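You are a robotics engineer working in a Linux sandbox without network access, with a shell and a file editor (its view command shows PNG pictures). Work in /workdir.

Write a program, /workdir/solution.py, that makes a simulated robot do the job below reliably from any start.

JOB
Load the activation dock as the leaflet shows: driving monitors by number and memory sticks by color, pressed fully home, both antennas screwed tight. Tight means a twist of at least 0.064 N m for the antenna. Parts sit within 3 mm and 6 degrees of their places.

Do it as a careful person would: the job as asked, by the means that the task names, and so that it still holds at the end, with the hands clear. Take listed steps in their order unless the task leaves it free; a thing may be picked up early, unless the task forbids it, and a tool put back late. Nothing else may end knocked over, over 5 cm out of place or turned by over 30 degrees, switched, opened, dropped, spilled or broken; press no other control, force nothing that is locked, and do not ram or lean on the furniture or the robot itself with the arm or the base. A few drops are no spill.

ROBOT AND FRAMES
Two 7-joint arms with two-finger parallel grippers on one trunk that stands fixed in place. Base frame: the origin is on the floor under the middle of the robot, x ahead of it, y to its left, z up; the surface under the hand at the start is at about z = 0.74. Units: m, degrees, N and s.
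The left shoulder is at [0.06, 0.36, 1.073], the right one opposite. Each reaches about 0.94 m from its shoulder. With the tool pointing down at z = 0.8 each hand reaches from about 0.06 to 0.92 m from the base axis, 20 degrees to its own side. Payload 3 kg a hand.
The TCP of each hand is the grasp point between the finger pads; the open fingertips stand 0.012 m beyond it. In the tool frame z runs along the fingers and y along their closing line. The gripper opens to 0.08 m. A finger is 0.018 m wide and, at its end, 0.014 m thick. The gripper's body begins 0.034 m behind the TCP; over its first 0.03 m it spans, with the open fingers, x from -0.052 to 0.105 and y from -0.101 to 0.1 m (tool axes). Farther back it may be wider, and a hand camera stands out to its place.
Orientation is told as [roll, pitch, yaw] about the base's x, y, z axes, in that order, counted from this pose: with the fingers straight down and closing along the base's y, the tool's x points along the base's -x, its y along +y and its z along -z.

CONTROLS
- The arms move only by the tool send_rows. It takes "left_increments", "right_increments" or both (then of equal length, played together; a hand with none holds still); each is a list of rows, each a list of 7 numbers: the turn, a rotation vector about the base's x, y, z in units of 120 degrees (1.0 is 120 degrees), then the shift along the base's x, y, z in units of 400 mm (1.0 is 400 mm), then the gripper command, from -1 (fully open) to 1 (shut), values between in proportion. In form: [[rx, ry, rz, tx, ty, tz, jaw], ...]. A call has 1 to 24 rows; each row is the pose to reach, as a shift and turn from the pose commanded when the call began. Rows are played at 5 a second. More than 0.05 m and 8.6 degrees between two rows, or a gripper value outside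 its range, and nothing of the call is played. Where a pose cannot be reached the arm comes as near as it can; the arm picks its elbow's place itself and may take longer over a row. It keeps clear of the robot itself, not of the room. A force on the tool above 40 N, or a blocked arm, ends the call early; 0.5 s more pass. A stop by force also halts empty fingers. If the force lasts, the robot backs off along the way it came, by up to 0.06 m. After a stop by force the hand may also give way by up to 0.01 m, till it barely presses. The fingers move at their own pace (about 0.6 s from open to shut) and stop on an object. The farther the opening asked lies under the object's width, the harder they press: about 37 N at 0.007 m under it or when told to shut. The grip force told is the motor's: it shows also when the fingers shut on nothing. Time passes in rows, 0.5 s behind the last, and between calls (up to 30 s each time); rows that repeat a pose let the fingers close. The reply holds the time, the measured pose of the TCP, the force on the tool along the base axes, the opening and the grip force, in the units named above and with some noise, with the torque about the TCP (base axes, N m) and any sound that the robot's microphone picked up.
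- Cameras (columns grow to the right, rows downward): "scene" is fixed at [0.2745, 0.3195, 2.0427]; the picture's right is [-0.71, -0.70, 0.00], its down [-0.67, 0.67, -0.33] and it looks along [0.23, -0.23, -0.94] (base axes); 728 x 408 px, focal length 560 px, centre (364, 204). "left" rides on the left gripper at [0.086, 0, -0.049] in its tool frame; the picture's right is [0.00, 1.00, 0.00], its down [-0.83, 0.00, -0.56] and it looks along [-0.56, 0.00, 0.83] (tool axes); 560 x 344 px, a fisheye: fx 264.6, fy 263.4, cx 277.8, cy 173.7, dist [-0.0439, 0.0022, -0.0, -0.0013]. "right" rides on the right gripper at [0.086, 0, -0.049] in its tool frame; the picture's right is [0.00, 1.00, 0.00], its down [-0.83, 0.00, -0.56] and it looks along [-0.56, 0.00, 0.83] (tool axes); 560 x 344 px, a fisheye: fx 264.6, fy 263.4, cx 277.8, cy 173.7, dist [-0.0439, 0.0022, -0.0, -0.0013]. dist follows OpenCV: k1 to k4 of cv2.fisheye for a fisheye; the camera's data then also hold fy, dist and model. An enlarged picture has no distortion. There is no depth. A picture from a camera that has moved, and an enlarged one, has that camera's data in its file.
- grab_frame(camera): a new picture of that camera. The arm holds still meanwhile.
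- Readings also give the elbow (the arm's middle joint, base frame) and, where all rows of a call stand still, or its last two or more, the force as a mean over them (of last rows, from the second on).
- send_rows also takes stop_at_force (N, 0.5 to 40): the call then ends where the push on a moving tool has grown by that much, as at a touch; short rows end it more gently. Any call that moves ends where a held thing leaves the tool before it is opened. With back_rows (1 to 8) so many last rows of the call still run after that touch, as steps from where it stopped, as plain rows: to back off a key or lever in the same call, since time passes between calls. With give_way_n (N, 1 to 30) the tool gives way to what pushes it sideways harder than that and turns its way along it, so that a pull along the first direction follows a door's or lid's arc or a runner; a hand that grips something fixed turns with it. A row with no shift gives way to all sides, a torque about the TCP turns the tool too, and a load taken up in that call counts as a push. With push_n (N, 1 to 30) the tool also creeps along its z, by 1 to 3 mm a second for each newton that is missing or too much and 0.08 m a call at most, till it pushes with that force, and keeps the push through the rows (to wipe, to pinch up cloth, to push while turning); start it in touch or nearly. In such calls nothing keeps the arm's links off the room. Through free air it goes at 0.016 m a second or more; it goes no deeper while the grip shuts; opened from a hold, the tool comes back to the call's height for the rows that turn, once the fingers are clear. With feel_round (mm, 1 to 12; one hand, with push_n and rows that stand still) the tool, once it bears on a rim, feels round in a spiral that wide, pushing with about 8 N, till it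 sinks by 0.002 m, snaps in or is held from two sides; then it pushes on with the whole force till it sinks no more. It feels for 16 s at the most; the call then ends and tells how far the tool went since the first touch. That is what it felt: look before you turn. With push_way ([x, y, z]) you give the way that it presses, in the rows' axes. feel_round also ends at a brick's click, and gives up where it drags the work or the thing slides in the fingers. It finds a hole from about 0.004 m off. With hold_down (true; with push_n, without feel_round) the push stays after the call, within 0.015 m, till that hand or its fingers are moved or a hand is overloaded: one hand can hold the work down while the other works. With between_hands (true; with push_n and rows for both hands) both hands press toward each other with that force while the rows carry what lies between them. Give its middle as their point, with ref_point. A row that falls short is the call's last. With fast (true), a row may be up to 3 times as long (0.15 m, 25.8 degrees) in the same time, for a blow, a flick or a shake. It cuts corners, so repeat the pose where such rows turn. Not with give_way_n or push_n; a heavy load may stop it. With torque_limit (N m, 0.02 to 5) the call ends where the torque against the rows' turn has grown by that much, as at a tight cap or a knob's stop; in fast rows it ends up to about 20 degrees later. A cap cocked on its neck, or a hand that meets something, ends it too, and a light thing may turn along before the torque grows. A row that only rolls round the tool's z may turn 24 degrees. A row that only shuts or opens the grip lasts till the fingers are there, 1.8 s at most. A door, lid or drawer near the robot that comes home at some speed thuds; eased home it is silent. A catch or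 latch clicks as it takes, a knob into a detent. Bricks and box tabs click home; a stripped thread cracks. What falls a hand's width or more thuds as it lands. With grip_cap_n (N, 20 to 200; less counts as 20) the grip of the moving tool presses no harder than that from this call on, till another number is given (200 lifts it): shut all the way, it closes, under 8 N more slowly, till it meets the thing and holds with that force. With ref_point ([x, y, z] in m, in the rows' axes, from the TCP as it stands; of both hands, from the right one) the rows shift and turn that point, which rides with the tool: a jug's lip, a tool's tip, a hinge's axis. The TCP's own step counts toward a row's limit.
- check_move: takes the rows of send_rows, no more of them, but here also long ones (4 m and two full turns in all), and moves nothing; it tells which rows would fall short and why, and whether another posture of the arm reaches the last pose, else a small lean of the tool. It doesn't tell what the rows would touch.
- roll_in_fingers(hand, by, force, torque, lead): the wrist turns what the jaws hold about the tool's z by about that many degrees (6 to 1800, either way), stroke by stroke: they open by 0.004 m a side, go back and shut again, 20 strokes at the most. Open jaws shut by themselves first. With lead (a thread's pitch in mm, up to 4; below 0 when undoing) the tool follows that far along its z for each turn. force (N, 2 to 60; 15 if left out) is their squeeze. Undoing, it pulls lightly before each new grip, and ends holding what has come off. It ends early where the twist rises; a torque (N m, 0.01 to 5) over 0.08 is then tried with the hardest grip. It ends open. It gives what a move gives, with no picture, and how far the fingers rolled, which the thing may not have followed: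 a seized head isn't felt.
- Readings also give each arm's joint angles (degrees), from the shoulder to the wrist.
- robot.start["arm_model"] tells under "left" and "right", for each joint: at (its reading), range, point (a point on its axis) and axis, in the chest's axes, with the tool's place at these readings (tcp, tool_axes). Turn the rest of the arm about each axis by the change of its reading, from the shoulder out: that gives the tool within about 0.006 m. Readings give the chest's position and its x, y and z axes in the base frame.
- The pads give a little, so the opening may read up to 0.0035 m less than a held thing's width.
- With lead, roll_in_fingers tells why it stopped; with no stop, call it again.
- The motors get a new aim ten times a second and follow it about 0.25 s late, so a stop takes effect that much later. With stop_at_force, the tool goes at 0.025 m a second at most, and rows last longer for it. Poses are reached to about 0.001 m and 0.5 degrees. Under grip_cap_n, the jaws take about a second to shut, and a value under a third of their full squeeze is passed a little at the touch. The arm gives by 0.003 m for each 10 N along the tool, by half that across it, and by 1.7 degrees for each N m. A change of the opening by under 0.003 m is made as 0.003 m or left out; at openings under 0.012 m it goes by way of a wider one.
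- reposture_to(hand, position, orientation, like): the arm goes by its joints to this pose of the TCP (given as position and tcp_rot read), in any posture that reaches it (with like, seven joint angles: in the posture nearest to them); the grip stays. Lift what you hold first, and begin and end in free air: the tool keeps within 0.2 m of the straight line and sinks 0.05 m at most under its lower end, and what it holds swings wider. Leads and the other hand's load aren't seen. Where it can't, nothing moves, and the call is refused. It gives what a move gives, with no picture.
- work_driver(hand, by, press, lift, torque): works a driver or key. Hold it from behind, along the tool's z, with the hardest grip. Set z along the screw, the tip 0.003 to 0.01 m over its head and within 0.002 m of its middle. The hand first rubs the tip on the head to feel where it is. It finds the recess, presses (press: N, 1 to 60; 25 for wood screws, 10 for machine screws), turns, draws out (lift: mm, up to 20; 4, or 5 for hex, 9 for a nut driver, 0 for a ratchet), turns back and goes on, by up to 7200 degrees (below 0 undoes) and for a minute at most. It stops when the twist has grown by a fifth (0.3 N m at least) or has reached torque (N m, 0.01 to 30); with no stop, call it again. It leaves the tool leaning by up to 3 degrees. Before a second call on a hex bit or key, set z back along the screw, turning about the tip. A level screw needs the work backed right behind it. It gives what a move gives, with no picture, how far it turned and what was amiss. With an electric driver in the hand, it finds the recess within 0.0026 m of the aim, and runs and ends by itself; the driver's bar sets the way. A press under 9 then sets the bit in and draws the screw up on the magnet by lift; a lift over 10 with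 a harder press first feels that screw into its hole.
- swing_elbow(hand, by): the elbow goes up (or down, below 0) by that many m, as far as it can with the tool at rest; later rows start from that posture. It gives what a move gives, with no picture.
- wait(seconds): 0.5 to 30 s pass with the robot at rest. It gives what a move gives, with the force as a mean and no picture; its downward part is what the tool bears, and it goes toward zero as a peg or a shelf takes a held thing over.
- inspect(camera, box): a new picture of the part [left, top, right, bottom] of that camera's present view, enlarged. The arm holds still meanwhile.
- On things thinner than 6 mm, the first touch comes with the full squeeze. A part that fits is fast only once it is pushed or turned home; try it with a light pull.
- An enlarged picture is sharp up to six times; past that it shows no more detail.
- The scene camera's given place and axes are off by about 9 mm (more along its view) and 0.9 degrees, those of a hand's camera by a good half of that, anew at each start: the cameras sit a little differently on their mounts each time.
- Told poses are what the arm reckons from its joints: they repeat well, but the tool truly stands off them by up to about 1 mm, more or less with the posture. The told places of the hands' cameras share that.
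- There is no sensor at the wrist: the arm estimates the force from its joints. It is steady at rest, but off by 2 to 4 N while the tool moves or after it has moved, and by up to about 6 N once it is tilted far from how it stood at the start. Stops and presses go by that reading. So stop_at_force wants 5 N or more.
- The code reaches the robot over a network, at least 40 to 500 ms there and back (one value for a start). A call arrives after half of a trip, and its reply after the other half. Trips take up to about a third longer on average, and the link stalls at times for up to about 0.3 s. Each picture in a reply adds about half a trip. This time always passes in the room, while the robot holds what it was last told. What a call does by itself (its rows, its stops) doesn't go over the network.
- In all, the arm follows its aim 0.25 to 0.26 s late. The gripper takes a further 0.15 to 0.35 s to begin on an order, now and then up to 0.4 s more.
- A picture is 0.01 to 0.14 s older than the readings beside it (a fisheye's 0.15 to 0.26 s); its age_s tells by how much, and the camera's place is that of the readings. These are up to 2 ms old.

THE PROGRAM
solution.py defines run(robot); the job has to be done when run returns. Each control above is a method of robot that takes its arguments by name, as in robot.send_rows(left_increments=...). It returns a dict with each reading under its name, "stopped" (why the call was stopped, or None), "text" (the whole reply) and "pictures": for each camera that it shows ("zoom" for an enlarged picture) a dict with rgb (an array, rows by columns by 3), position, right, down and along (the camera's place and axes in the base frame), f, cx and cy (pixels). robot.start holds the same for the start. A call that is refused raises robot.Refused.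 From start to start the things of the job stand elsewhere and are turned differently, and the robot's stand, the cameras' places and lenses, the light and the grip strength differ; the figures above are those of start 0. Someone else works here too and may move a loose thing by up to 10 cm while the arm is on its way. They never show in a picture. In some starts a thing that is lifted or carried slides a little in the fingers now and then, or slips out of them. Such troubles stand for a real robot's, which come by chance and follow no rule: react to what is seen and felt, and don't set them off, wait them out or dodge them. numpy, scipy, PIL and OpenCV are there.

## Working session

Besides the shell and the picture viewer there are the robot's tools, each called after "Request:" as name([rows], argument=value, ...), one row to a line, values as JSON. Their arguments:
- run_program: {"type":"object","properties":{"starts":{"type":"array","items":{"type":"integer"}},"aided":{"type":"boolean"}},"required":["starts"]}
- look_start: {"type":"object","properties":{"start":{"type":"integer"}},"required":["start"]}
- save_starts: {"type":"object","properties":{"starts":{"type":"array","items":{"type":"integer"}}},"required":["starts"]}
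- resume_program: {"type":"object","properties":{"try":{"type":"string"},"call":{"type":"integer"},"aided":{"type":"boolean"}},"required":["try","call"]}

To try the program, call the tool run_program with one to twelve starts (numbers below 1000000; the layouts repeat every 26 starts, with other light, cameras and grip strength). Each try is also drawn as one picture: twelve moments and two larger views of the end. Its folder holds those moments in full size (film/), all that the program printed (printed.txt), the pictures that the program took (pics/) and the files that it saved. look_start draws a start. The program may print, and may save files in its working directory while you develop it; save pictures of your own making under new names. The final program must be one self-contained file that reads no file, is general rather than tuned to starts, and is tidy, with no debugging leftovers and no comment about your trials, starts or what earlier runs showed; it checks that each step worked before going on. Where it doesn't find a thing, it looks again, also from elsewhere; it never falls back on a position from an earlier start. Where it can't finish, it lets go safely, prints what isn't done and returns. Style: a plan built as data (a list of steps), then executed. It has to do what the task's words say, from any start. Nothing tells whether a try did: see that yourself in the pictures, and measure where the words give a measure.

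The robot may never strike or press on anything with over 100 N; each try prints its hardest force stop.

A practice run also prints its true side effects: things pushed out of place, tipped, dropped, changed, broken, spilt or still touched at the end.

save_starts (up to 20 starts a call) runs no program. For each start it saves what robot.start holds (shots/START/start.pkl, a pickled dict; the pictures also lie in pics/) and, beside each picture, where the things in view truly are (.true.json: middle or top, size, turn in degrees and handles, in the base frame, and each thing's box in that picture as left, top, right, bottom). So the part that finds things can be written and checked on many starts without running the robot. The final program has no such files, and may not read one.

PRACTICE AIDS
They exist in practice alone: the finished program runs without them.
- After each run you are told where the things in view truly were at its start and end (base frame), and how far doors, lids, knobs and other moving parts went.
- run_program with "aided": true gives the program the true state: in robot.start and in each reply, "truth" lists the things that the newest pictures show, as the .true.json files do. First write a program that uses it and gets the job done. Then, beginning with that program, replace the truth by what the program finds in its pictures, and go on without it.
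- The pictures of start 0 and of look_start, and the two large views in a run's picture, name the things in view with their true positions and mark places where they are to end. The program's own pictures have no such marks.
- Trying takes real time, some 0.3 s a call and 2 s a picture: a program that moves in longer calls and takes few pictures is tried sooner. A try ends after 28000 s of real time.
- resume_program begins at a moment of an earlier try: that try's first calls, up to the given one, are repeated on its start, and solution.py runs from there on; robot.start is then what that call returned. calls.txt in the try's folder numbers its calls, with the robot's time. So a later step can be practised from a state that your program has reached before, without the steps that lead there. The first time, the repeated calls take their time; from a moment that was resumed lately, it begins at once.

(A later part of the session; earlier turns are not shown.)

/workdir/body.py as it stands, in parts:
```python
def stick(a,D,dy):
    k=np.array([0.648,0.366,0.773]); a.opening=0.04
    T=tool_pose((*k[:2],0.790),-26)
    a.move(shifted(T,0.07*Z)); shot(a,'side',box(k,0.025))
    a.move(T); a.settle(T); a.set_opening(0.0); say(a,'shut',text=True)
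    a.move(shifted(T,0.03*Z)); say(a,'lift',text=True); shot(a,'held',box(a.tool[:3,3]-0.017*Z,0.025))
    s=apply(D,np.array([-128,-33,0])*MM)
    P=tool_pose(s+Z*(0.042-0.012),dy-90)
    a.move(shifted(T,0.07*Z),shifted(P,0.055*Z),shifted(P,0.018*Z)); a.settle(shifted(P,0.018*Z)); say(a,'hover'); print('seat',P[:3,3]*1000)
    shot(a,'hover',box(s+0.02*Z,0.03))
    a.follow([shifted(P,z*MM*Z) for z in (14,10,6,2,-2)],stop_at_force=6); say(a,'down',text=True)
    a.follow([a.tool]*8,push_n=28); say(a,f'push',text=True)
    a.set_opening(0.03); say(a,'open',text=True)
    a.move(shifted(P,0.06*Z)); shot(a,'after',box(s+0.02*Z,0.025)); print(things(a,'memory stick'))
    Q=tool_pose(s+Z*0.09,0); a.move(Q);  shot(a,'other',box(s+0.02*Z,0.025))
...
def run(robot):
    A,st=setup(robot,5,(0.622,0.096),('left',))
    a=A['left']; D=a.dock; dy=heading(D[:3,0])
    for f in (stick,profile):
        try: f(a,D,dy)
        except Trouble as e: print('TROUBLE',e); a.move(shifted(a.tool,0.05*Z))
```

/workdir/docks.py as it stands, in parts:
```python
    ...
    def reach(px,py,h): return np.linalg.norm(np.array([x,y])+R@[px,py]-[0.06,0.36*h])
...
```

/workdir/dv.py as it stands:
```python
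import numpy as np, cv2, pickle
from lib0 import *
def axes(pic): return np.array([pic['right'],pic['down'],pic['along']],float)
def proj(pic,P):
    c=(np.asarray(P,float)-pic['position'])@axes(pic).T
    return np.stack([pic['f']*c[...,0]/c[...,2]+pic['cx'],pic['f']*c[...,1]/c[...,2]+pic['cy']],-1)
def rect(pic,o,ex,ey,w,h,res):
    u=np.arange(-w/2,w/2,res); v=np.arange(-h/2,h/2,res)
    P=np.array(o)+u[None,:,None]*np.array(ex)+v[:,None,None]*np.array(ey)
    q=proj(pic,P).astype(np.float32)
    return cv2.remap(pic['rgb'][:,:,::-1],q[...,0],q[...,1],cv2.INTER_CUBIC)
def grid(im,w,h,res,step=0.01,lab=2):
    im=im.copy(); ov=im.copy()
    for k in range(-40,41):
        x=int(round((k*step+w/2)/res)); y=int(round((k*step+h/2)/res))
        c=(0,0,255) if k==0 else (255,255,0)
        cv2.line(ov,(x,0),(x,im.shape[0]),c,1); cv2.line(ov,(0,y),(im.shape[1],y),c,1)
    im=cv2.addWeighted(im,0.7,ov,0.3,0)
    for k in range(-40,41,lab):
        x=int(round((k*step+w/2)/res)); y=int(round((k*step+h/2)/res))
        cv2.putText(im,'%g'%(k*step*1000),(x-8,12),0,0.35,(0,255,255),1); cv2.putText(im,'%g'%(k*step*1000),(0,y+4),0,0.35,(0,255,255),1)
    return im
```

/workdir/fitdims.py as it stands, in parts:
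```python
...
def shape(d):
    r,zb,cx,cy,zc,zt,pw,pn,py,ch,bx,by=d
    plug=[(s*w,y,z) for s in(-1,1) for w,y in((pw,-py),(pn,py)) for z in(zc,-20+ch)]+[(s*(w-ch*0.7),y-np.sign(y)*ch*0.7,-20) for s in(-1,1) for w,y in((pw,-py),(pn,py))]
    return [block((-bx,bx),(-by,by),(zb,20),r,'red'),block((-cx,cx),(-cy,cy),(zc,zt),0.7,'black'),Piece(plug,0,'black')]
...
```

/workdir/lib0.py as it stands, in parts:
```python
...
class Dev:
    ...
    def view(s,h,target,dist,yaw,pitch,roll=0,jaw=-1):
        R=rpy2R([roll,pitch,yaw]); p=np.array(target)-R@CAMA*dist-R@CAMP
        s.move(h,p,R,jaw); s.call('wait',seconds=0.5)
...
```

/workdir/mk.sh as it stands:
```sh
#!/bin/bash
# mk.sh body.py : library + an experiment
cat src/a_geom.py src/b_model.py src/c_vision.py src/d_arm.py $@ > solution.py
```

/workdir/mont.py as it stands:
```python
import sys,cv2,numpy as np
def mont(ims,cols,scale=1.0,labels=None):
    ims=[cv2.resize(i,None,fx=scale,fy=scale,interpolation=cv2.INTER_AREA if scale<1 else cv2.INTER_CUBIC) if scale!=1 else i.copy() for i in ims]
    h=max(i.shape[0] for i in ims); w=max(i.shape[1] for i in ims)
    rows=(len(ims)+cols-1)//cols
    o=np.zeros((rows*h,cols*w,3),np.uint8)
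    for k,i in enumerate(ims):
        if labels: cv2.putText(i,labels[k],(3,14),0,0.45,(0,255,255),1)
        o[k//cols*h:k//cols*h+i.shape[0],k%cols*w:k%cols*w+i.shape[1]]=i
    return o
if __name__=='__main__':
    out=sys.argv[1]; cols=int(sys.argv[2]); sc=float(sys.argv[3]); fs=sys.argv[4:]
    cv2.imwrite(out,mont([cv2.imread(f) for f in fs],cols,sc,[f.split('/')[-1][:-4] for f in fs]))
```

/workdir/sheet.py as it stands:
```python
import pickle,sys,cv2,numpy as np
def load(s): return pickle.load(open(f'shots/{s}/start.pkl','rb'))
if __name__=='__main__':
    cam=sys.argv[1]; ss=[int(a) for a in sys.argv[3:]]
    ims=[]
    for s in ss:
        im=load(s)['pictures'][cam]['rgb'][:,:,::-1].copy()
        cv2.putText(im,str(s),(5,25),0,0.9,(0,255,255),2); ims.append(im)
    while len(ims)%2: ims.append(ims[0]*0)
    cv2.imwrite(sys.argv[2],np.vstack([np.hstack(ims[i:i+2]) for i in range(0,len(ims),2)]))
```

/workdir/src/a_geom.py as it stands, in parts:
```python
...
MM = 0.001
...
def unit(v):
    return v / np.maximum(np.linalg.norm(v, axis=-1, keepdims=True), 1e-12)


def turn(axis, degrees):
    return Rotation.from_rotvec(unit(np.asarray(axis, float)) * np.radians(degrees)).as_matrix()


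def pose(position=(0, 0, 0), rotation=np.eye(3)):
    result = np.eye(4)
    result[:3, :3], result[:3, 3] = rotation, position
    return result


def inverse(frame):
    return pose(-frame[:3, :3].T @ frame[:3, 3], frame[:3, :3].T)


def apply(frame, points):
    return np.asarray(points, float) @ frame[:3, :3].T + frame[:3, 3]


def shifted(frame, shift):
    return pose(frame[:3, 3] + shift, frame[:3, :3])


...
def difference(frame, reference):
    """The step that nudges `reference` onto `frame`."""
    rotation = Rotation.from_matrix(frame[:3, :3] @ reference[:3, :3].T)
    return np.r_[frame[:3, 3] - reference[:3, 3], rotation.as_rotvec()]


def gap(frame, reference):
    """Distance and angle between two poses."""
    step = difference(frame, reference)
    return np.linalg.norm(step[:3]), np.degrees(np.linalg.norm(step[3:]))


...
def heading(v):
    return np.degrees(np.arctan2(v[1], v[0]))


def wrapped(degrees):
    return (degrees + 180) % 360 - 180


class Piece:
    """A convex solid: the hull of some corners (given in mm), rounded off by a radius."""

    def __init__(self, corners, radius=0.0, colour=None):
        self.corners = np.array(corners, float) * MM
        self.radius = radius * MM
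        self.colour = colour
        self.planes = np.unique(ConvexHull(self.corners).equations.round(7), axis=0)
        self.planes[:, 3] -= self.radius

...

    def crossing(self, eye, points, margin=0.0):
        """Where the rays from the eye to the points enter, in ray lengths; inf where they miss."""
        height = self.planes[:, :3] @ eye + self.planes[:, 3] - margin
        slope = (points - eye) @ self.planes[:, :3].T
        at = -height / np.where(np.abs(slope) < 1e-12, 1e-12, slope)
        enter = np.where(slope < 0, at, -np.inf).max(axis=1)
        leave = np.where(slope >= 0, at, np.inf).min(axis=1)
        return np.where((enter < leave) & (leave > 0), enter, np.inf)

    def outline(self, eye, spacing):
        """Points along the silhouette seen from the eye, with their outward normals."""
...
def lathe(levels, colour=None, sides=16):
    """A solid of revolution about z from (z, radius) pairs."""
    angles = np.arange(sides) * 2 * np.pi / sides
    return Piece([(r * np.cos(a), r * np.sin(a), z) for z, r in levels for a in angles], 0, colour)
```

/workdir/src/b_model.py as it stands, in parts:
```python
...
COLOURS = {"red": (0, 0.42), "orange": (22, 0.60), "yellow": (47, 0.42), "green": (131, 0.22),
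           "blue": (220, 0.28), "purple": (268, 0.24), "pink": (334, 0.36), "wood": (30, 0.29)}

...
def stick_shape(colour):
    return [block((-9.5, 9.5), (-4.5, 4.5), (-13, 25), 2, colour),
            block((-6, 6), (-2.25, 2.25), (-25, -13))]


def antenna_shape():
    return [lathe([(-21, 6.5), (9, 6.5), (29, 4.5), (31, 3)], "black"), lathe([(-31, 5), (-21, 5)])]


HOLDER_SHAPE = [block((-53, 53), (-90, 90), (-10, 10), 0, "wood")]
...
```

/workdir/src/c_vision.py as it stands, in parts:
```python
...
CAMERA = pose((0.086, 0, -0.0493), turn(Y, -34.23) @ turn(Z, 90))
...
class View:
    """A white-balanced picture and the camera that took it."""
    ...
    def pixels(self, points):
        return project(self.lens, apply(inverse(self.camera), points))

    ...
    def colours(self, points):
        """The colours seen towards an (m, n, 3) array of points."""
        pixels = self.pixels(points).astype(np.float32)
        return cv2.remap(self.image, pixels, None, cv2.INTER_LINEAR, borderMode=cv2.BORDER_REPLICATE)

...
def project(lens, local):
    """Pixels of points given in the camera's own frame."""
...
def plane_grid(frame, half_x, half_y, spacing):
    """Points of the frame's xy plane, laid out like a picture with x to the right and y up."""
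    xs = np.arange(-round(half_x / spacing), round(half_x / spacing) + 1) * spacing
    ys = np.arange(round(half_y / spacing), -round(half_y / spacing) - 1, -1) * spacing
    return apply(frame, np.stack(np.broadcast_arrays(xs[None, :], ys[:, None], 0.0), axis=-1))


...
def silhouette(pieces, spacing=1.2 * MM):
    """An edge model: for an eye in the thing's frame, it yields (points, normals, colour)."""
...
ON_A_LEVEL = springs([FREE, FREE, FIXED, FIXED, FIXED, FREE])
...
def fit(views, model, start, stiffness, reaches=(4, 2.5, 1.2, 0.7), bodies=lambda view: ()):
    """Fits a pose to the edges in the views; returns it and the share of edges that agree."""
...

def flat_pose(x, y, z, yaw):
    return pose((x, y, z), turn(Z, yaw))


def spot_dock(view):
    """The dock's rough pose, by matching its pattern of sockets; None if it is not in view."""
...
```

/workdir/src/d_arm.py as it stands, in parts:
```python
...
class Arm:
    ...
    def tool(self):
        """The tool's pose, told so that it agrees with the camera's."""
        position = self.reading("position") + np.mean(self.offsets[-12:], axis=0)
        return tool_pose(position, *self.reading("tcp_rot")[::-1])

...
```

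Request:
resume_program(try="011_start5", call=36, aided=true)

```text
start 5: the program ran to its end; ended at 139 s after 54 calls; force stops 0; side effects: none; picture: runs/015_start5/film.png
truly, at the start (base frame, m): driving monitor middle [0.484, -0.14, 0.752], turned 87.0 degrees; driving monitor middle [0.714, 0.273, 0.768], turned 64.0 degrees; driving monitor middle [0.75, -0.094, 0.752], turned -85.0 degrees; driving monitor middle [0.516, 0.336, 0.752], turned 83.0 degrees; driving monitor middle [0.655, 0.301, 0.768], turned -116.0 degrees; driving monitor middle [0.638, -0.094, 0.768], turned -86.0 degrees; memory stick middle [0.607, -0.152, 0.773], turned -86.0 degrees; memory stick middle [0.648, 0.366, 0.773], turned -116.0 degrees; antenna middle [0.677, -0.147, 0.778], turned -86.0 degrees; antenna middle [0.711, 0.335, 0.778], turned -116.0 degrees; display sign middle [0.51, -0.395, 0.76], turned -96.0 degrees; plug-in holder middle [0.639, -0.116, 0.75], turned -86.0 degrees; umbrella canopy middle [0.66, -0.38, 0.768], turned -90.0 degrees; plug-in holder middle [0.665, 0.321, 0.75], turned -116.0 degrees; foot ring middle [0.47, -0.535, 0.745], turned -90.0 degrees
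truly, at the end (base frame, m): driving monitor middle [0.484, -0.14, 0.752], turned 87.0 degrees; driving monitor middle [0.713, 0.273, 0.768], turned 64.0 degrees; driving monitor middle [0.75, -0.094, 0.752], turned -85.0 degrees; driving monitor middle [0.516, 0.336, 0.752], turned 83.0 degrees; driving monitor middle [0.6, 0.095, 0.782], turned -90.0 degrees; driving monitor middle [0.638, -0.094, 0.768], turned -86.0 degrees; memory stick middle [0.607, -0.152, 0.773], turned -86.0 degrees; memory stick middle [0.6, 0.223, 0.787], turned 90.0 degrees; antenna middle [0.677, -0.147, 0.778], turned -86.0 degrees; antenna middle [0.71, 0.335, 0.778], turned -116.0 degrees; plug-in holder middle [0.639, -0.116, 0.75], turned -86.0 degrees; foot ring middle [0.47, -0.535, 0.745], turned -90.0 degrees; display sign middle [0.51, -0.395, 0.76], turned -96.0 degrees; plug-in holder middle [0.664, 0.321, 0.75], turned -116.0 degrees; leaflet middle [0.895, 0.077, 0.873], turned -87.0 degrees; display base middle [0.62, -0.595, 0.759], turned -90.0 degrees
shut: t=64.3 p=[647.79 366.18 790.77] ang=[-25.9   0.    0. ] F=[1.1 0.  1.4] M=[0.12, 0.19, -0.18] w=19.0 g=41.4 stop=None
    TEXT 
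lift: t=65.2 p=[648.49 366.08 819.37] ang=[-25.9   0.    0. ] F=[ 1.1 -1.2 -0.2] M=[0.29, 0.13, -0.18] w=19.0 g=40.9 stop=None
    TEXT 
hover: t=73.3 p=[600.6  222.86 821.86] ang=[180.    0.2  -0.1] F=[0.7 0.2 1. ] M=[0.28, 0.06, -0.04] w=19.0 g=40.9 stop=None
seat [600.76 223.3  804.06]
down: t=75.6 p=[600.89 223.78 804.84] ang=[180.    0.1  -0.1] F=[ 0.8 -2.4  2.2] M=[0.41, 0.1, -0.01] w=19.0 g=41.1 stop=stopped in row 5 (left hand): the force on the tool changed by as much as was asked; the commanded pose now lies on the row's line, as far along as the tool got
    TEXT stopped in row 5 (left hand): the force on the tool changed by as much as was asked; the commanded pose now lies on the row's line, as far along as the tool got
push: t=77.9 p=[600.99 223.78 804.74] ang=[180.    0.2   0. ] F=[-8.9  1.  27.5] M=[0.26, 0.27, 0.02] w=19.0 g=41.1 stop=None
    TEXT 
open: t=80.2 p=[601.09 223.68 804.74] ang=[180.    0.1  -0.1] F=[-0.2 -1.3  1.3] M=[0.42, 0.09, -0.06] w=29.9 g=0.0 stop=None
    TEXT 
   (short) [ -1.17  -0.02 -11.92  -3.49   0.     0.3 ]
[([0.607, -0.152, 0.773], -86.0, 0), ([0.6, 0.223, 0.787], 90.0, 0)]
wall [561.71  45.31 774.04]
-90 level z_tool 8.8 thick 14.6 [ 0.  -0.1 -0.6] 0.0 True
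-90 level z_tool 2.5 thick 14.4 [-0.3 -0.9  0.3] 0.0 True
-90 level z_tool -3.0 thick 14.7 [ 0.1 -0.4  0.5] 0.0 True
-90 level z_tool -8.6 thick 17.7 [-0.3 -0.8 -0.2] 0.0 True
-90 level z_tool -15.1 thick 21.1 [0.5 1.1 1.9] 0.0 True
-90 level z_tool -19.2 thick 23.3 [-1.  -0.5  1.5] 0.0 True
0 level z_tool 9.2 thick 10.0 [-0.1 -0.3  0.8] 0.0 True
0 level z_tool -2.7 thick 10.2 [-0.7  0.2  0.5] 0.0 True
0 level z_tool -14.8 thick 11.0 [-0.2 -1.6  0.9] 0.0 True
```

```bash
cd /workdir; cd runs/015_start5; head -8 printed.txt | cut -c1-250;  python ../../mont.py ../../v/m.png 5 0.6 z_*.png
```

```text
shut: t=64.3 p=[647.79 366.18 790.77] ang=[-25.9   0.    0. ] F=[1.1 0.  1.4] M=[0.12, 0.19, -0.18] w=19.0 g=41.4 stop=None
    TEXT 
lift: t=65.2 p=[648.49 366.08 819.37] ang=[-25.9   0.    0. ] F=[ 1.1 -1.2 -0.2] M=[0.29, 0.13, -0.18] w=19.0 g=40.9 stop=None
    TEXT 
hover: t=73.3 p=[600.6  222.86 821.86] ang=[180.    0.2  -0.1] F=[0.7 0.2 1. ] M=[0.28, 0.06, -0.04] w=19.0 g=40.9 stop=None
seat [600.76 223.3  804.06]
down: t=75.6 p=[600.89 223.78 804.84] ang=[180.    0.1  -0.1] F=[ 0.8 -2.4  2.2] M=[0.41, 0.1, -0.01] w=19.0 g=41.1 stop=stopped in row 5 (left hand): the force on the tool changed by as much as was asked; the commanded pose now lies on the row's lin
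    TEXT stopped in row 5 (left hand): the force on the tool changed by as much as was asked; the commanded pose now lies on the row's line, as far along as the tool got
```

View /workdir/v/m.png

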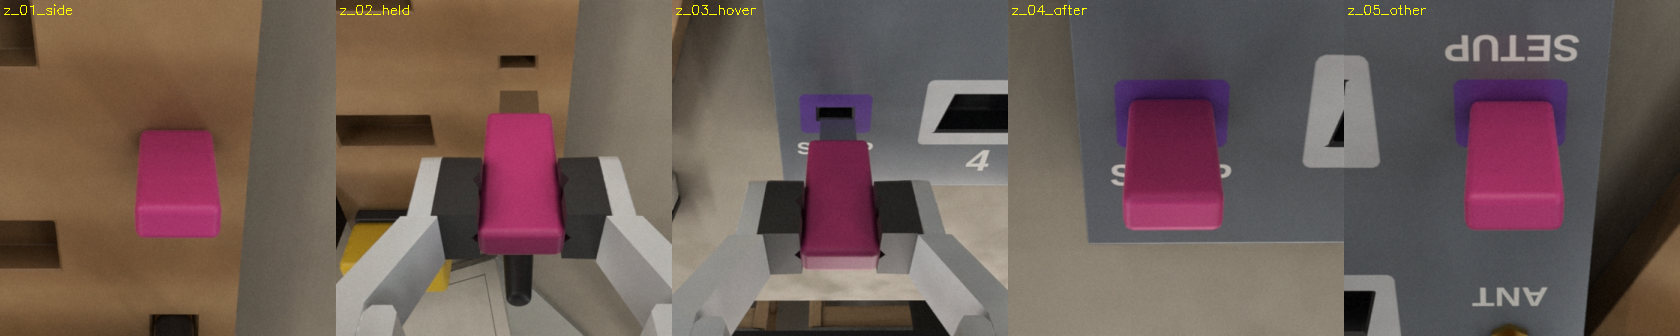

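```bash
cd /workdir && sed -i 's/np.array(\[-128,-33,0\])/np.array([128,-33,0])/; s/for f in (stick,profile)/for f in (stick,)/' body.py && ./mk.sh harness.py body.py
```

```text
(no output)
```

Request:
resume_program(try="011_start5", call=36, aided=true)

```text
start 5: the program ran to its end; ended at 89 s after 23 calls; force stops 0; side effects: none; picture: runs/016_start5/film.png
truly, at the start (base frame, m): driving monitor middle [0.484, -0.14, 0.752], turned 87.0 degrees; driving monitor middle [0.714, 0.273, 0.768], turned 64.0 degrees; driving monitor middle [0.75, -0.094, 0.752], turned -85.0 degrees; driving monitor middle [0.516, 0.336, 0.752], turned 83.0 degrees; driving monitor middle [0.655, 0.301, 0.768], turned -116.0 degrees; driving monitor middle [0.638, -0.094, 0.768], turned -86.0 degrees; memory stick middle [0.607, -0.152, 0.773], turned -86.0 degrees; memory stick middle [0.648, 0.366, 0.773], turned -116.0 degrees; antenna middle [0.677, -0.147, 0.778], turned -86.0 degrees; antenna middle [0.711, 0.335, 0.778], turned -116.0 degrees; display sign middle [0.51, -0.395, 0.76], turned -96.0 degrees; plug-in holder middle [0.639, -0.116, 0.75], turned -86.0 degrees; umbrella canopy middle [0.66, -0.38, 0.768], turned -90.0 degrees; plug-in holder middle [0.665, 0.321, 0.75], turned -116.0 degrees; foot ring middle [0.47, -0.535, 0.745], turned -90.0 degrees
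truly, at the end (base frame, m): driving monitor middle [0.484, -0.14, 0.752], turned 87.0 degrees; driving monitor middle [0.713, 0.273, 0.768], turned 64.0 degrees; driving monitor middle [0.75, -0.094, 0.752], turned -85.0 degrees; driving monitor middle [0.516, 0.336, 0.752], turned 83.0 degrees; driving monitor middle [0.6, 0.095, 0.782], turned -90.0 degrees; driving monitor middle [0.638, -0.094, 0.768], turned -86.0 degrees; memory stick middle [0.607, -0.152, 0.773], turned -86.0 degrees; memory stick middle [0.601, -0.033, 0.787], turned 90.0 degrees; antenna middle [0.677, -0.147, 0.778], turned -86.0 degrees; antenna middle [0.71, 0.335, 0.778], turned -116.0 degrees; plug-in holder middle [0.639, -0.116, 0.75], turned -86.0 degrees; foot ring middle [0.47, -0.535, 0.745], turned -90.0 degrees; display sign middle [0.51, -0.395, 0.76], turned -96.0 degrees; leaflet middle [0.895, 0.077, 0.873], turned -87.0 degrees; display base middle [0.62, -0.595, 0.759], turned -90.0 degrees; umbrella canopy middle [0.66, -0.38, 0.768], turned -90.0 degrees
shut: t=64.3 p=[647.77 366.34 790.37] ang=[-25.8  -0.3   0. ] F=[ 1.1 -1.   0.8] M=[0.36, 0.09, -0.06] w=19.0 g=40.8 stop=None
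    TEXT 
lift: t=65.4 p=[647.47 366.54 820.67] ang=[-26.3   0.3   0.3] F=[ 0.4 -1.5  0.4] M=[0.32, 0.0, -0.2] w=19.0 g=41.0 stop=None
    TEXT 
hover: t=73.4 p=[600.2  -32.97 822.54] ang=[-179.8    0.    -0.1] F=[-0.9 -1.3 -0.4] M=[0.33, -0.03, -0.08] w=19.0 g=41.0 stop=None
seat [600.68 -32.7  804.05]
down: t=75.3 p=[600.61 -32.37 811.7 ] ang=[-179.7   -0.1    0.4] F=[ 1.3 -1.  -3.5] M=[0.12, 0.18, -0.04] w=19.0 g=41.3 stop=stopped in row 4 (left hand): the force on the tool changed by as much as was asked; the commanded pose now lies on the row's line, as far along as the tool got
    TEXT stopped in row 4 (left hand): the force on the tool changed by as much as was asked; the commanded pose now lies on the row's line, as far along as the tool got
push: t=77.7 p=[602.01 -32.77 804.5 ] ang=[-179.8   -0.     0.3] F=[-8.   8.8 27.4] M=[0.36, 0.39, -0.15] w=19.0 g=40.6 stop=None
    TEXT heard: snap
open: t=79.8 p=[602.11 -32.77 804.6 ] ang=[-179.8   -0.1    0.4] F=[0.5 0.  1.7] M=[0.12, 0.13, -0.1] w=29.9 g=0.1 stop=None
    TEXT 
   (short) [ -1.47   0.43 -14.35   1.75  -0.    -3.19]
[([0.607, -0.152, 0.773], -86.0, 0), ([0.601, -0.033, 0.787], 90.0, 2)]
```

```bash
cd /workdir && cat > dev.py <<'EOF'
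import glob,pickle,sys,time,os
for f in sorted(glob.glob('/workdir/src/*.py')): exec(open(f).read())
from mont import mont
np.set_printoptions(suppress=True,linewidth=200,precision=2)
def overlay(view,items,scale=1,raw=True):
    im=np.ascontiguousarray(np.clip(view.image*190,0,255).astype(np.uint8)[:,:,::-1])
    if scale!=1: im=cv2.resize(im,None,fx=scale,fy=scale,interpolation=cv2.INTER_CUBIC)
    for frame,pieces in items:
        for p in pieces:
            pts,_=p.outline(apply(inverse(frame),view.eye),0.7*MM)
            for q in view.pixels(apply(frame,pts)):
                if abs(q).max()<5000: cv2.circle(im,tuple(int(round(c)) for c in (q+0.5)*scale-0.5),0,(0,255,255) if p.colour!='black' else (255,255,0),-1)
    return im
EOF
cat > t5.py <<'EOF'
from dev import *
st=pickle.load(open('state_5.pkl','rb'))['left']; D=st['dock']
L=pickle.load(open('runs/012_start5/log.pkl','rb'))
V=[View(l[2],st['white'],st['mount']) for l in L]
from dv import grid
# profile of the antenna: rectify on the plane through its axis, facing the camera
def profile(v,c,name):
    n=unit((v.eye-c)*(1,1,0)); ex=np.cross(Z,n)
    F=pose(c,np.array([ex,Z,n]).T); g=plane_grid(F,0.015,0.045,0.0001)
    im=np.ascontiguousarray(np.clip(v.colours(g)*260,0,255).astype(np.uint8)[:,:,::-1])
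    return grid(im,0.03,0.09,0.0001,0.005,1)
ims=[profile(V[0],np.array([0.711,0.335,0.778]),''),profile(V[1],V[1].tool[:3,3]-0.0125*Z,''),profile(V[2],V[2].tool[:3,3]-0.0125*Z,''),profile(V[6],np.array([*apply(D,np.array([-128,44,0])*MM)[:2],0.807]),'')]
cv2.imwrite('v/m.png',mont(ims,4))
EOF
python t5.py
```

```text
(no output)
```

View /workdir/v/m.png

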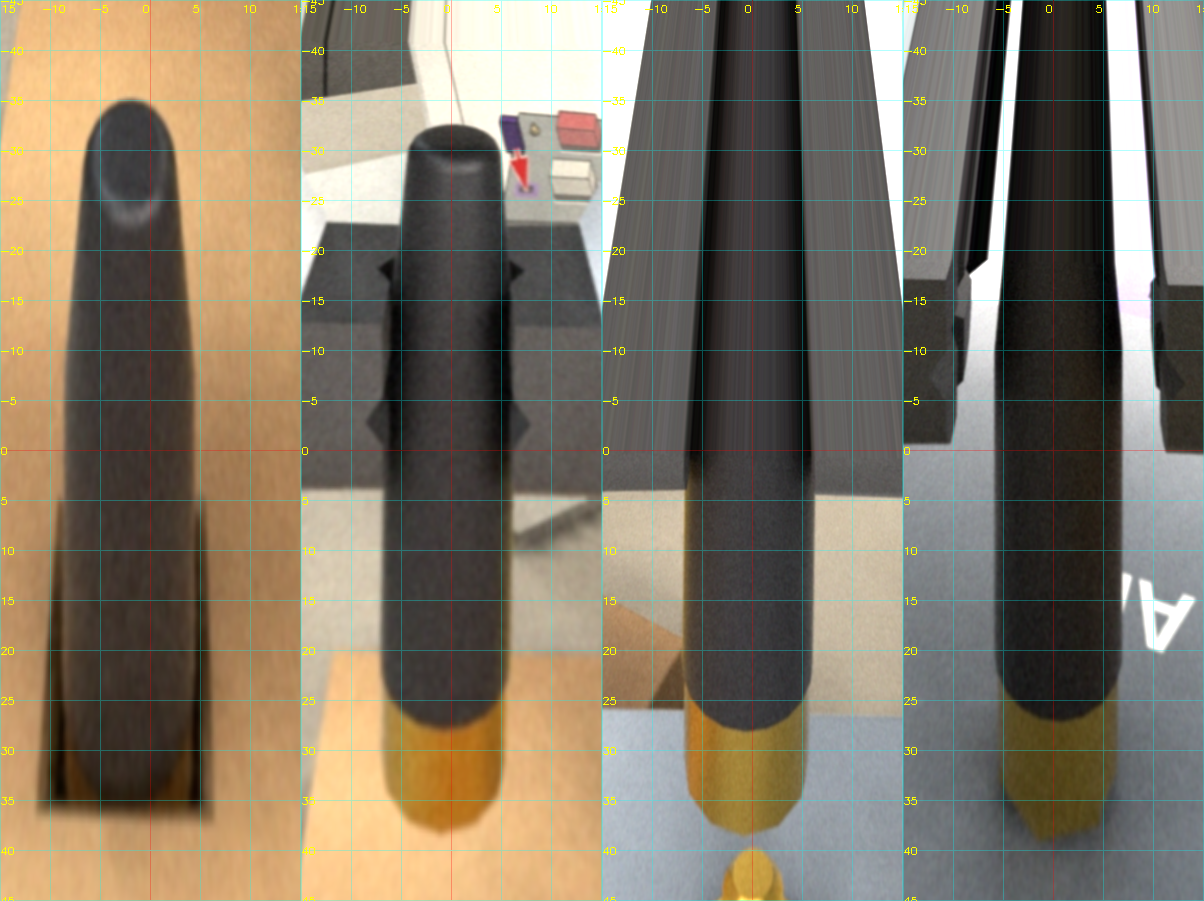

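```bash
cd /workdir && python - <<'EOF'
s=open('src/b_model.py').read()
s=s.replace('''    return [lathe([(-21, 6.5), (9, 6.5), (29, 4.5), (31, 3)], "black"), lathe([(-31, 5), (-21, 5)])]''','''    return [lathe([(-21, 6.4), (9, 6.5), (29.6, 4.7), (31, 3.4)], "black"),
            lathe([(-31, 6.1), (-21, 6.1)], "gold")]''')
s=s.replace('''"pink": (334, 0.36), "wood": (30, 0.29)}''','''"pink": (334, 0.36), "wood": (30, 0.29),
           "gold": (43, 0.50)}''')
open('src/b_model.py','w').write(s)
EOF
cat > t5.py <<'EOF'
from dev import *
st=pickle.load(open('state_5.pkl','rb'))['left']; D=st['dock']
def views(r): return [View(l[2],st['white'],st['mount']) for l in pickle.load(open(f'runs/{r}_start5/log.pkl','rb'))]
A=views('012'); B=views('011'); C=views('015')
H=flat_pose(0.665,0.321,0.75,-116)
ant=flat_pose(0.711,0.335,0.778,0); stick=flat_pose(0.648,0.366,0.773,-116)
ims=[overlay(A[0],[(ant,antenna_shape()),(H,HOLDER_SHAPE)]),overlay(B[0],[(stick,stick_shape('pink')),(H,HOLDER_SHAPE)]),overlay(C[0],[(stick,stick_shape('pink')),(H,HOLDER_SHAPE)]),
 overlay(A[2],[(flat_pose(*A[2].tool[:3,3]-0.0125*Z,0),antenna_shape())]),overlay(B[1],[(flat_pose(*B[1].tool[:3,3]-0.017*Z,-116),stick_shape('pink')),(H,HOLDER_SHAPE)]),overlay(C[1],[(flat_pose(*C[1].tool[:3,3]-0.0177*Z,-116),stick_shape('pink')),(H,HOLDER_SHAPE)])]
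cv2.imwrite('v/m.png',mont(ims,3))
print(fit([B[0],C[0]],silhouette(stick_shape('pink')),stick,ON_A_LEVEL,bodies=lambda v:[(H,HOLDER_SHAPE)]))
print(fit([A[0]],silhouette(antenna_shape()),ant,ON_A_LEVEL,bodies=lambda v:[(H,HOLDER_SHAPE)]))
EOF
python t5.py
```

```text
(array([[-0.45,  0.89,  0.  ,  0.65],
       [-0.89, -0.45, -0.  ,  0.37],
       [-0.  , -0.  ,  1.  ,  0.77],
       [ 0.  ,  0.  ,  0.  ,  1.  ]]), np.float64(0.7008547008547008))
(array([[ 1.  , -0.06, -0.  ,  0.71],
       [ 0.06,  1.  ,  0.  ,  0.34],
       [ 0.  , -0.  ,  1.  ,  0.78],
       [ 0.  ,  0.  ,  0.  ,  1.  ]]), np.float64(0.7983394229412079))
```

View /workdir/v/m.png

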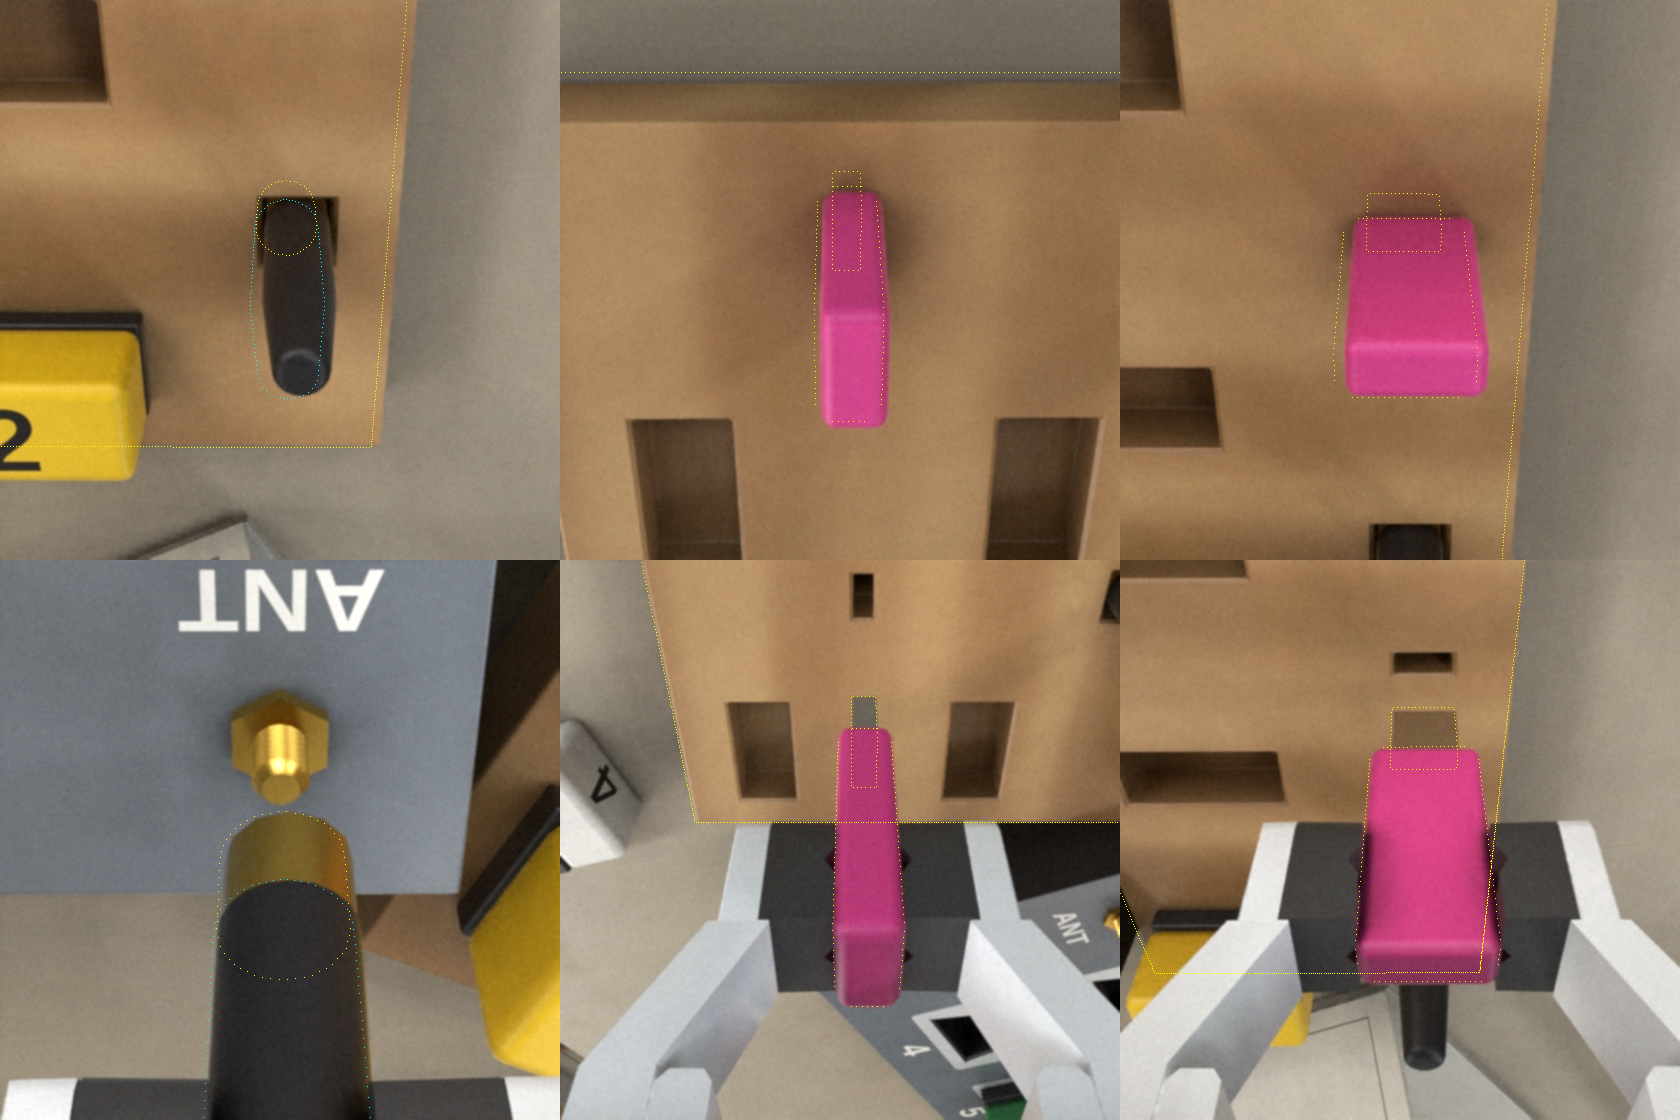

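```bash
cd /workdir && python - <<'EOF'
s=open('src/a_geom.py').read()
s=s.replace('''class Piece:
''','''def dot(a, b):
    return (a * b).sum(axis=-1, keepdims=True)


def flat_pose(x, y, z, yaw):
    return pose((x, y, z), turn(Z, yaw))


def raised(frame, height):
    """The frame lifted to at least this height."""
    return shifted(frame, max(0, height - frame[2, 3]) * Z)


class Piece:
''')
s=s.replace('''    def crossing(self''','''    def surface(self, spacing):
        """Points spread over the surface."""
        low, high = self.corners.min(axis=0) - self.radius, self.corners.max(axis=0) + self.radius
        axes = [np.linspace(a, b, int(np.ceil((b - a) / spacing)) + 1) for a, b in zip(low, high)]
        points = np.stack(np.meshgrid(*axes), axis=-1).reshape(-1, 3)
        heights = points @ self.planes[:, :3].T + self.planes[:, 3]
        distance = heights.max(axis=1, keepdims=True)
        points = points - distance * self.planes[heights.argmax(axis=1), :3]
        return points[np.abs(distance[:, 0]) < 0.5 * spacing]

    def crossing(self''')
open('src/a_geom.py','w').write(s)
s=open('src/c_vision.py').read()
s=s.replace('''def flat_pose(x, y, z, yaw):
    return pose((x, y, z), turn(Z, yaw))


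''','')
open('src/c_vision.py','w').write(s)
EOF
cat > src/d_arm.py <<'EOF'


# ---------------------------------------------------------------- the arms

DOWN = np.diag([-1.0, 1.0, -1.0])
OPEN = 0.080
ROW_SHIFT, ROW_TURN, ROW_ROLL, MOST_ROWS = 0.046, 8.2, 22.0, 24
UPPER_ARM, FOREARM, FOREARM_KINK, WRIST_OFFSET, HAND_LENGTH = 0.327, 0.393, 12.1, 0.088, 0.207


class Trouble(Exception):
    """A step did not work out; it may be tried again."""


def tool_pose(position, yaw=0.0, pitch=0.0, roll=0.0):
    """A tool pose; a pitch above 0 raises the camera's side."""
    rotation = Rotation.from_euler("xyz", (roll, pitch, yaw), degrees=True).as_matrix()
    return pose(position, rotation @ DOWN)


def tool_angles(tool):
    """Yaw, pitch and roll."""
    return Rotation.from_matrix(tool[:3, :3] @ DOWN).as_euler("xyz", degrees=True)[::-1]


def tilt(tools):
    """How far the fingers point from straight down."""
    return np.degrees(np.arccos(np.clip(-tools[..., 2, 2], -1, 1)))


class Arm:
    """One arm with its gripper and camera."""

    def __init__(self, robot, side, readings):
        self.robot, self.side, self.readings = robot, side, readings
        self.sign = 1 if side == "left" else -1
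        self.shoulder = np.array([0.06, 0.36 * self.sign, 1.073])
        self.lens = robot.start["pictures"][side]
        self.white, self.mount, self.dock = 180.0, np.eye(4), None
        self.opening = OPEN
        self.offsets = [View(self.lens).tool[:3, 3] - self.reading("position")]

    def call(self, control, **arguments):
        reply = getattr(self.robot, control)(**arguments)
        self.readings.update(reply)
        return reply

    def reading(self, name):
        return np.array(self.readings[f"{self.side}_{name}"], float)

    @property
    def tool(self):
        """The tool's pose, told so that it agrees with the camera's."""
        position = self.reading("position") + np.mean(self.offsets[-12:], axis=0)
        return tool_pose(position, *self.reading("tcp_rot")[::-1])

    @property
    def width(self):
        return float(self.reading("width"))

    # -- reach

    def posture(self, tools):
        """For poses reached with the elbow up: the wrist's place and its three joint angles.

        The last angle is counted from the middle of its range.
        """
        way = tools[..., :3, 2]
        flange = tools[..., :3, 3] - HAND_LENGTH * way - self.shoulder
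        offset = unit(flange * (1, 1, 0))
        for _ in range(4):
            span = flange - WRIST_OFFSET * offset
            length = np.linalg.norm(span, axis=-1, keepdims=True)
            lean = np.arccos(np.clip((length ** 2 + FOREARM ** 2 - UPPER_ARM ** 2)
                                     / (2 * length * FOREARM), -1, 1)) + np.radians(FOREARM_KINK)
            hinge = unit(np.cross(Z, span))
            forearm = np.cos(lean) * unit(span) + np.sin(lean) * np.cross(hinge, unit(span))
            wrist_hinge = unit(np.cross(forearm, way))
            branch = np.where(dot(wrist_hinge, hinge) < -0.7, -1, 1)
            wrist_hinge = wrist_hinge * branch
            offset = np.cross(way, wrist_hinge)
        roll, bend = np.degrees(np.arccos(np.clip(
            [dot(wrist_hinge, hinge)[..., 0], dot(forearm, way)[..., 0]], -1, 1)))
        twist = np.degrees(np.arctan2(dot(-offset, tools[..., :3, 1]), dot(-offset, tools[..., :3, 0])))
        return span, roll, bend * branch[..., 0], wrapped(twist[..., 0] + 45 * self.sign)

    def strain(self, tools):
        """0 for a comfortable pose, 1 and more for one that is out of reach."""
        span, roll, bend, twist = self.posture(tools)
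        stretch = np.linalg.norm(span, axis=-1)
        return np.maximum(0, np.max([(stretch - 0.66) / 0.052, (0.30 - stretch) / 0.05, (roll - 100) / 50,
                                     (25 - bend) / 40, (np.abs(twist) - 125) / 30], axis=0))

    def within_reach(self, tool):
        """The pose, drawn towards the shoulder as far as need be."""
        inward = unit((self.shoulder - tool[:3, 3]) * (1, 1, 0))
        while np.linalg.norm(self.posture(tool)[0]) > 0.69:
            tool = shifted(tool, 0.01 * inward)
        return tool

    def reaches(self, stops):
        """Asks the robot whether it can go through the poses."""
        waypoints = [self.line(start, end) for start, end in zip((self.tool, *stops), stops)]
        step = 1 + sum(map(len, waypoints)) // (MOST_ROWS - len(stops))
        rows = self.rows([point for leg in waypoints for point in leg[::-step][::-1]])
        try:
            return "short" not in self.call("check_move", **{f"{self.side}_increments": rows})["text"]
        except self.robot.Refused:
            return False

    # -- moving

    def rows(self, waypoints):
        jaw = float(np.clip(1 - 2 * self.opening / OPEN, -1, 1))
        steps = (difference(point, self.tool) for point in waypoints)
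        return [[*map(float, np.degrees(step[3:]) / 120), *map(float, step[:3] / 0.4), jaw]
                for step in steps]

    def follow(self, waypoints, **options):
        """Plays waypoints; returns why the robot stopped early, if it did."""
        for first in range(0, len(waypoints), MOST_ROWS):
            rows = self.rows(waypoints[first:first + MOST_ROWS])
            stopped = self.call("send_rows", **{f"{self.side}_increments": rows}, **options)["stopped"]
            if stopped:
                return stopped
        return None

    def line(self, start, end, pace=1.0):
        """Waypoints along a straight line; the hand turns the way round that its wrist allows."""
        first, last = tool_angles(start), tool_angles(end)
        swing = self.posture(end)[3] - self.posture(start)[3]
        last[0] = first[0] + swing + wrapped(last[0] - first[0] - swing)
        shift = end[:3, 3] - start[:3, 3]
        count = int(np.ceil(max(np.linalg.norm(shift) / (ROW_SHIFT * pace),
                                np.linalg.norm(last - first) / ROW_TURN, 1e-6)))
        return [tool_pose(start[:3, 3] + share * shift, *(first + share * (last - first)))
                for share in np.arange(1, count + 1) / count]

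    def move(self, *stops, pace=1.0):
        """Goes through the poses in straight lines and comes to rest."""
        waypoints = []
        for start, end in zip((self.tool, *stops), stops):
            waypoints += self.line(start, end, pace)
        stopped = self.follow(waypoints + [stops[-1]] * 2)
        if not stopped and gap(self.tool, stops[-1])[0] > 3 * MM:
            stopped = self.follow(self.line(self.tool, stops[-1], pace) + [stops[-1]] * 2)
        distance, angle = gap(self.tool, stops[-1])
        if stopped or distance > 8 * MM or angle > 3:
            raise Trouble(f"the {self.side} arm fell short by {distance / MM:.0f} mm and "
                          f"{angle:.0f} degrees ({stopped or 'out of reach'})")

    def settle(self, target):
        """Takes out what is left of the way to a pose."""
        for _ in range(3):
            distance, angle = gap(self.tool, target)
            if distance < 0.4 * MM and angle < 0.4:
                return
            self.follow(self.line(self.tool, target))

    def set_opening(self, opening, **options):
        self.opening = opening
        self.follow([self.tool], **options)

    # -- looking

    def snap(self):
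        """The camera's whole view."""
        return self.view_of(self.call("grab_frame", camera=self.side)["pictures"][self.side])

    def zoom(self, points):
        """An enlarged view that takes in the points."""
        camera = self.tool @ CAMERA @ self.mount
        pixels = project(self.lens, apply(inverse(camera), points))
        size = np.array(self.lens["rgb"].shape[1::-1])
        half = np.maximum(np.ptp(pixels, axis=0) / 2, 40)
        middle = np.clip((pixels.min(axis=0) + pixels.max(axis=0)) / 2, 40, size - 40)
        box = np.r_[np.maximum(middle - half, 0), np.minimum(middle + half, size)]
        reply = self.call("inspect", camera=self.side, box=[int(round(edge)) for edge in box])
        return self.view_of(reply["pictures"]["zoom"])

    def view_of(self, picture):
        view = View(picture, self.white, self.mount)
        view.opening = self.width
        self.offsets.append(view.tool[:3, 3] - self.reading("position"))
        return view
EOF
cat > body.py <<'EOF'
import json,glob
def run(robot):
    n=int(os.getcwd().split('start')[-1]); tr={}
    for f in glob.glob(f'/workdir/shots/{n%26}/pics/*.true.json'):
        for t in json.load(open(f))['things']: tr[(t['name'],tuple(t['centre']))]=t
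    rd=dict(robot.start); A={s:Arm(robot,s,rd) for s in('left','right')}
    park=lambda a:a.move(tool_pose((0.42,0.5*a.sign,1.02)))
    L=[]
    def rec(tag,a,v): L.append(dict(tag=tag,side=a.side,lens=v.lens,width=a.width,truth=a.readings.get('truth'),joints=a.reading('joint angles'),tool=a.tool))
    for a in A.values(): park(a)
    sc=a.call('grab_frame',camera='scene')['pictures']['scene']; rec('scene',a,View(sc)); D=spot_dock(View(sc)); c=D[:3,3]
    corners=c+np.array([[x,y,0] for x in(-.08,.08) for y in(-.17,.17)])
    for s,a in A.items():
        g=a.sign
        for k,(off,yaw,pitch) in enumerate([((-0.12,0.24,0.20),0,15),((-0.09,0.11,0.15),0,0),((-0.05,0.04,0.2),-90,5),((-0.02,0.02,0.18),-180,32),((-0.06,0.24,0.2),-180,30),((-0.05,0.27,0.2),-90,10)]):
            a.move(a.within_reach(tool_pose(c+np.array(off)*(1,g,1),yaw*g,pitch)))
            if k in(1,2,3): rec('dock',a,a.zoom(corners))
            rec('wide',a,a.snap())
            if k==1:
                rec('dock2',a,a.zoom(corners))
                rec('pads',a,a.zoom(apply(a.tool,[(x,y*0.052,z) for x in(-.014,.014) for y in(-1,1) for z in(-.01,.016)])))
        for (name,p),t in sorted(tr.items(),key=lambda e:e[0][1][0]):
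            if name not in('driving monitor','memory stick','antenna') or (p[1]-c[1])*g<0: continue
            p=np.array(p); az=heading(p-a.shoulder)
            for yaw,pitch in ((az-20*g,0),(az-95*g,0))[::1 if len(L)%4<2 else -1]:
                T=tool_pose(np.array([p[0],p[1],0.875]),yaw,pitch); T=a.within_reach(shifted(T,0.02*T[:3,0]-max(0,p[0]-c[0]-0.09)*X))
                try: a.move(T)
                except Trouble as e: print(e)
                rec(('close',name,tuple(p)),a,a.zoom(box(p,0.03)))
        park(a)
    pickle.dump(L,open('log.pkl','wb')); print(n,'ok',rd['time_s'])
EOF
./mk.sh harness.py body.py; cat > t6.py <<'EOF'
from dev import *
from sheet import load
class R: start=load(5)
for s in('left','right'):
  a=Arm(R,s,dict(R.start)); print(a.posture(a.tool),a.reading('joint angles'),a.strain(np.array([a.tool]*2)))
  for T in (tool_pose((0.6004,0.0941*a.sign,0.7937),-90*a.sign),tool_pose((0.5,0.1,0.77),-30,-58),tool_pose((0.5,0.1,0.77),60,58)): print(a.posture(T),a.strain(T))
EOF
python t6.py
```

```text
(array([ 0.39, -0.08,  0.21]), np.float64(0.0), np.float64(60.15990225475048), np.float64(56.6227708505744)) [  5.7 -10.    5.8 129.8   1.2  60.2  10.8] [0. 0.]
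(array([ 0.46, -0.23, -0.07]), np.float64(0.0), np.float64(30.89716291831533), np.float64(-18.800833582574626)) 0.0
(array([ 0.25, -0.15, -0.27]), np.float64(0.8476486302537829), np.float64(-72.04047440365044), np.float64(45.242513743830614)) 2.426011860091261
(array([ 0.48, -0.13, -0.13]), np.float64(63.20815517307092), np.float64(66.54312040740916), np.float64(69.81489331466611)) 0.0
(array([0.33, 0.09, 0.16]), np.float64(0.0), np.float64(52.72685770842096), np.float64(-60.662830290747166)) [  7.8 -16.9   7.7 144.    2.8  52.7  13.5] [0. 0.]
(array([ 0.46,  0.23, -0.07]), np.float64(0.0), np.float64(30.89716291831533), np.float64(18.800833582574626)) 0.0
(array([ 0.29,  0.48, -0.13]), np.float64(72.55596421030081), np.float64(62.70913339914632), np.float64(171.93218101566265)) 1.5644060338554218
(array([ 0.49,  0.58, -0.12]), np.float64(10.596561127530137), np.float64(126.03807378138532), np.float64(-33.32739102246896)) 2.105215565062292
```

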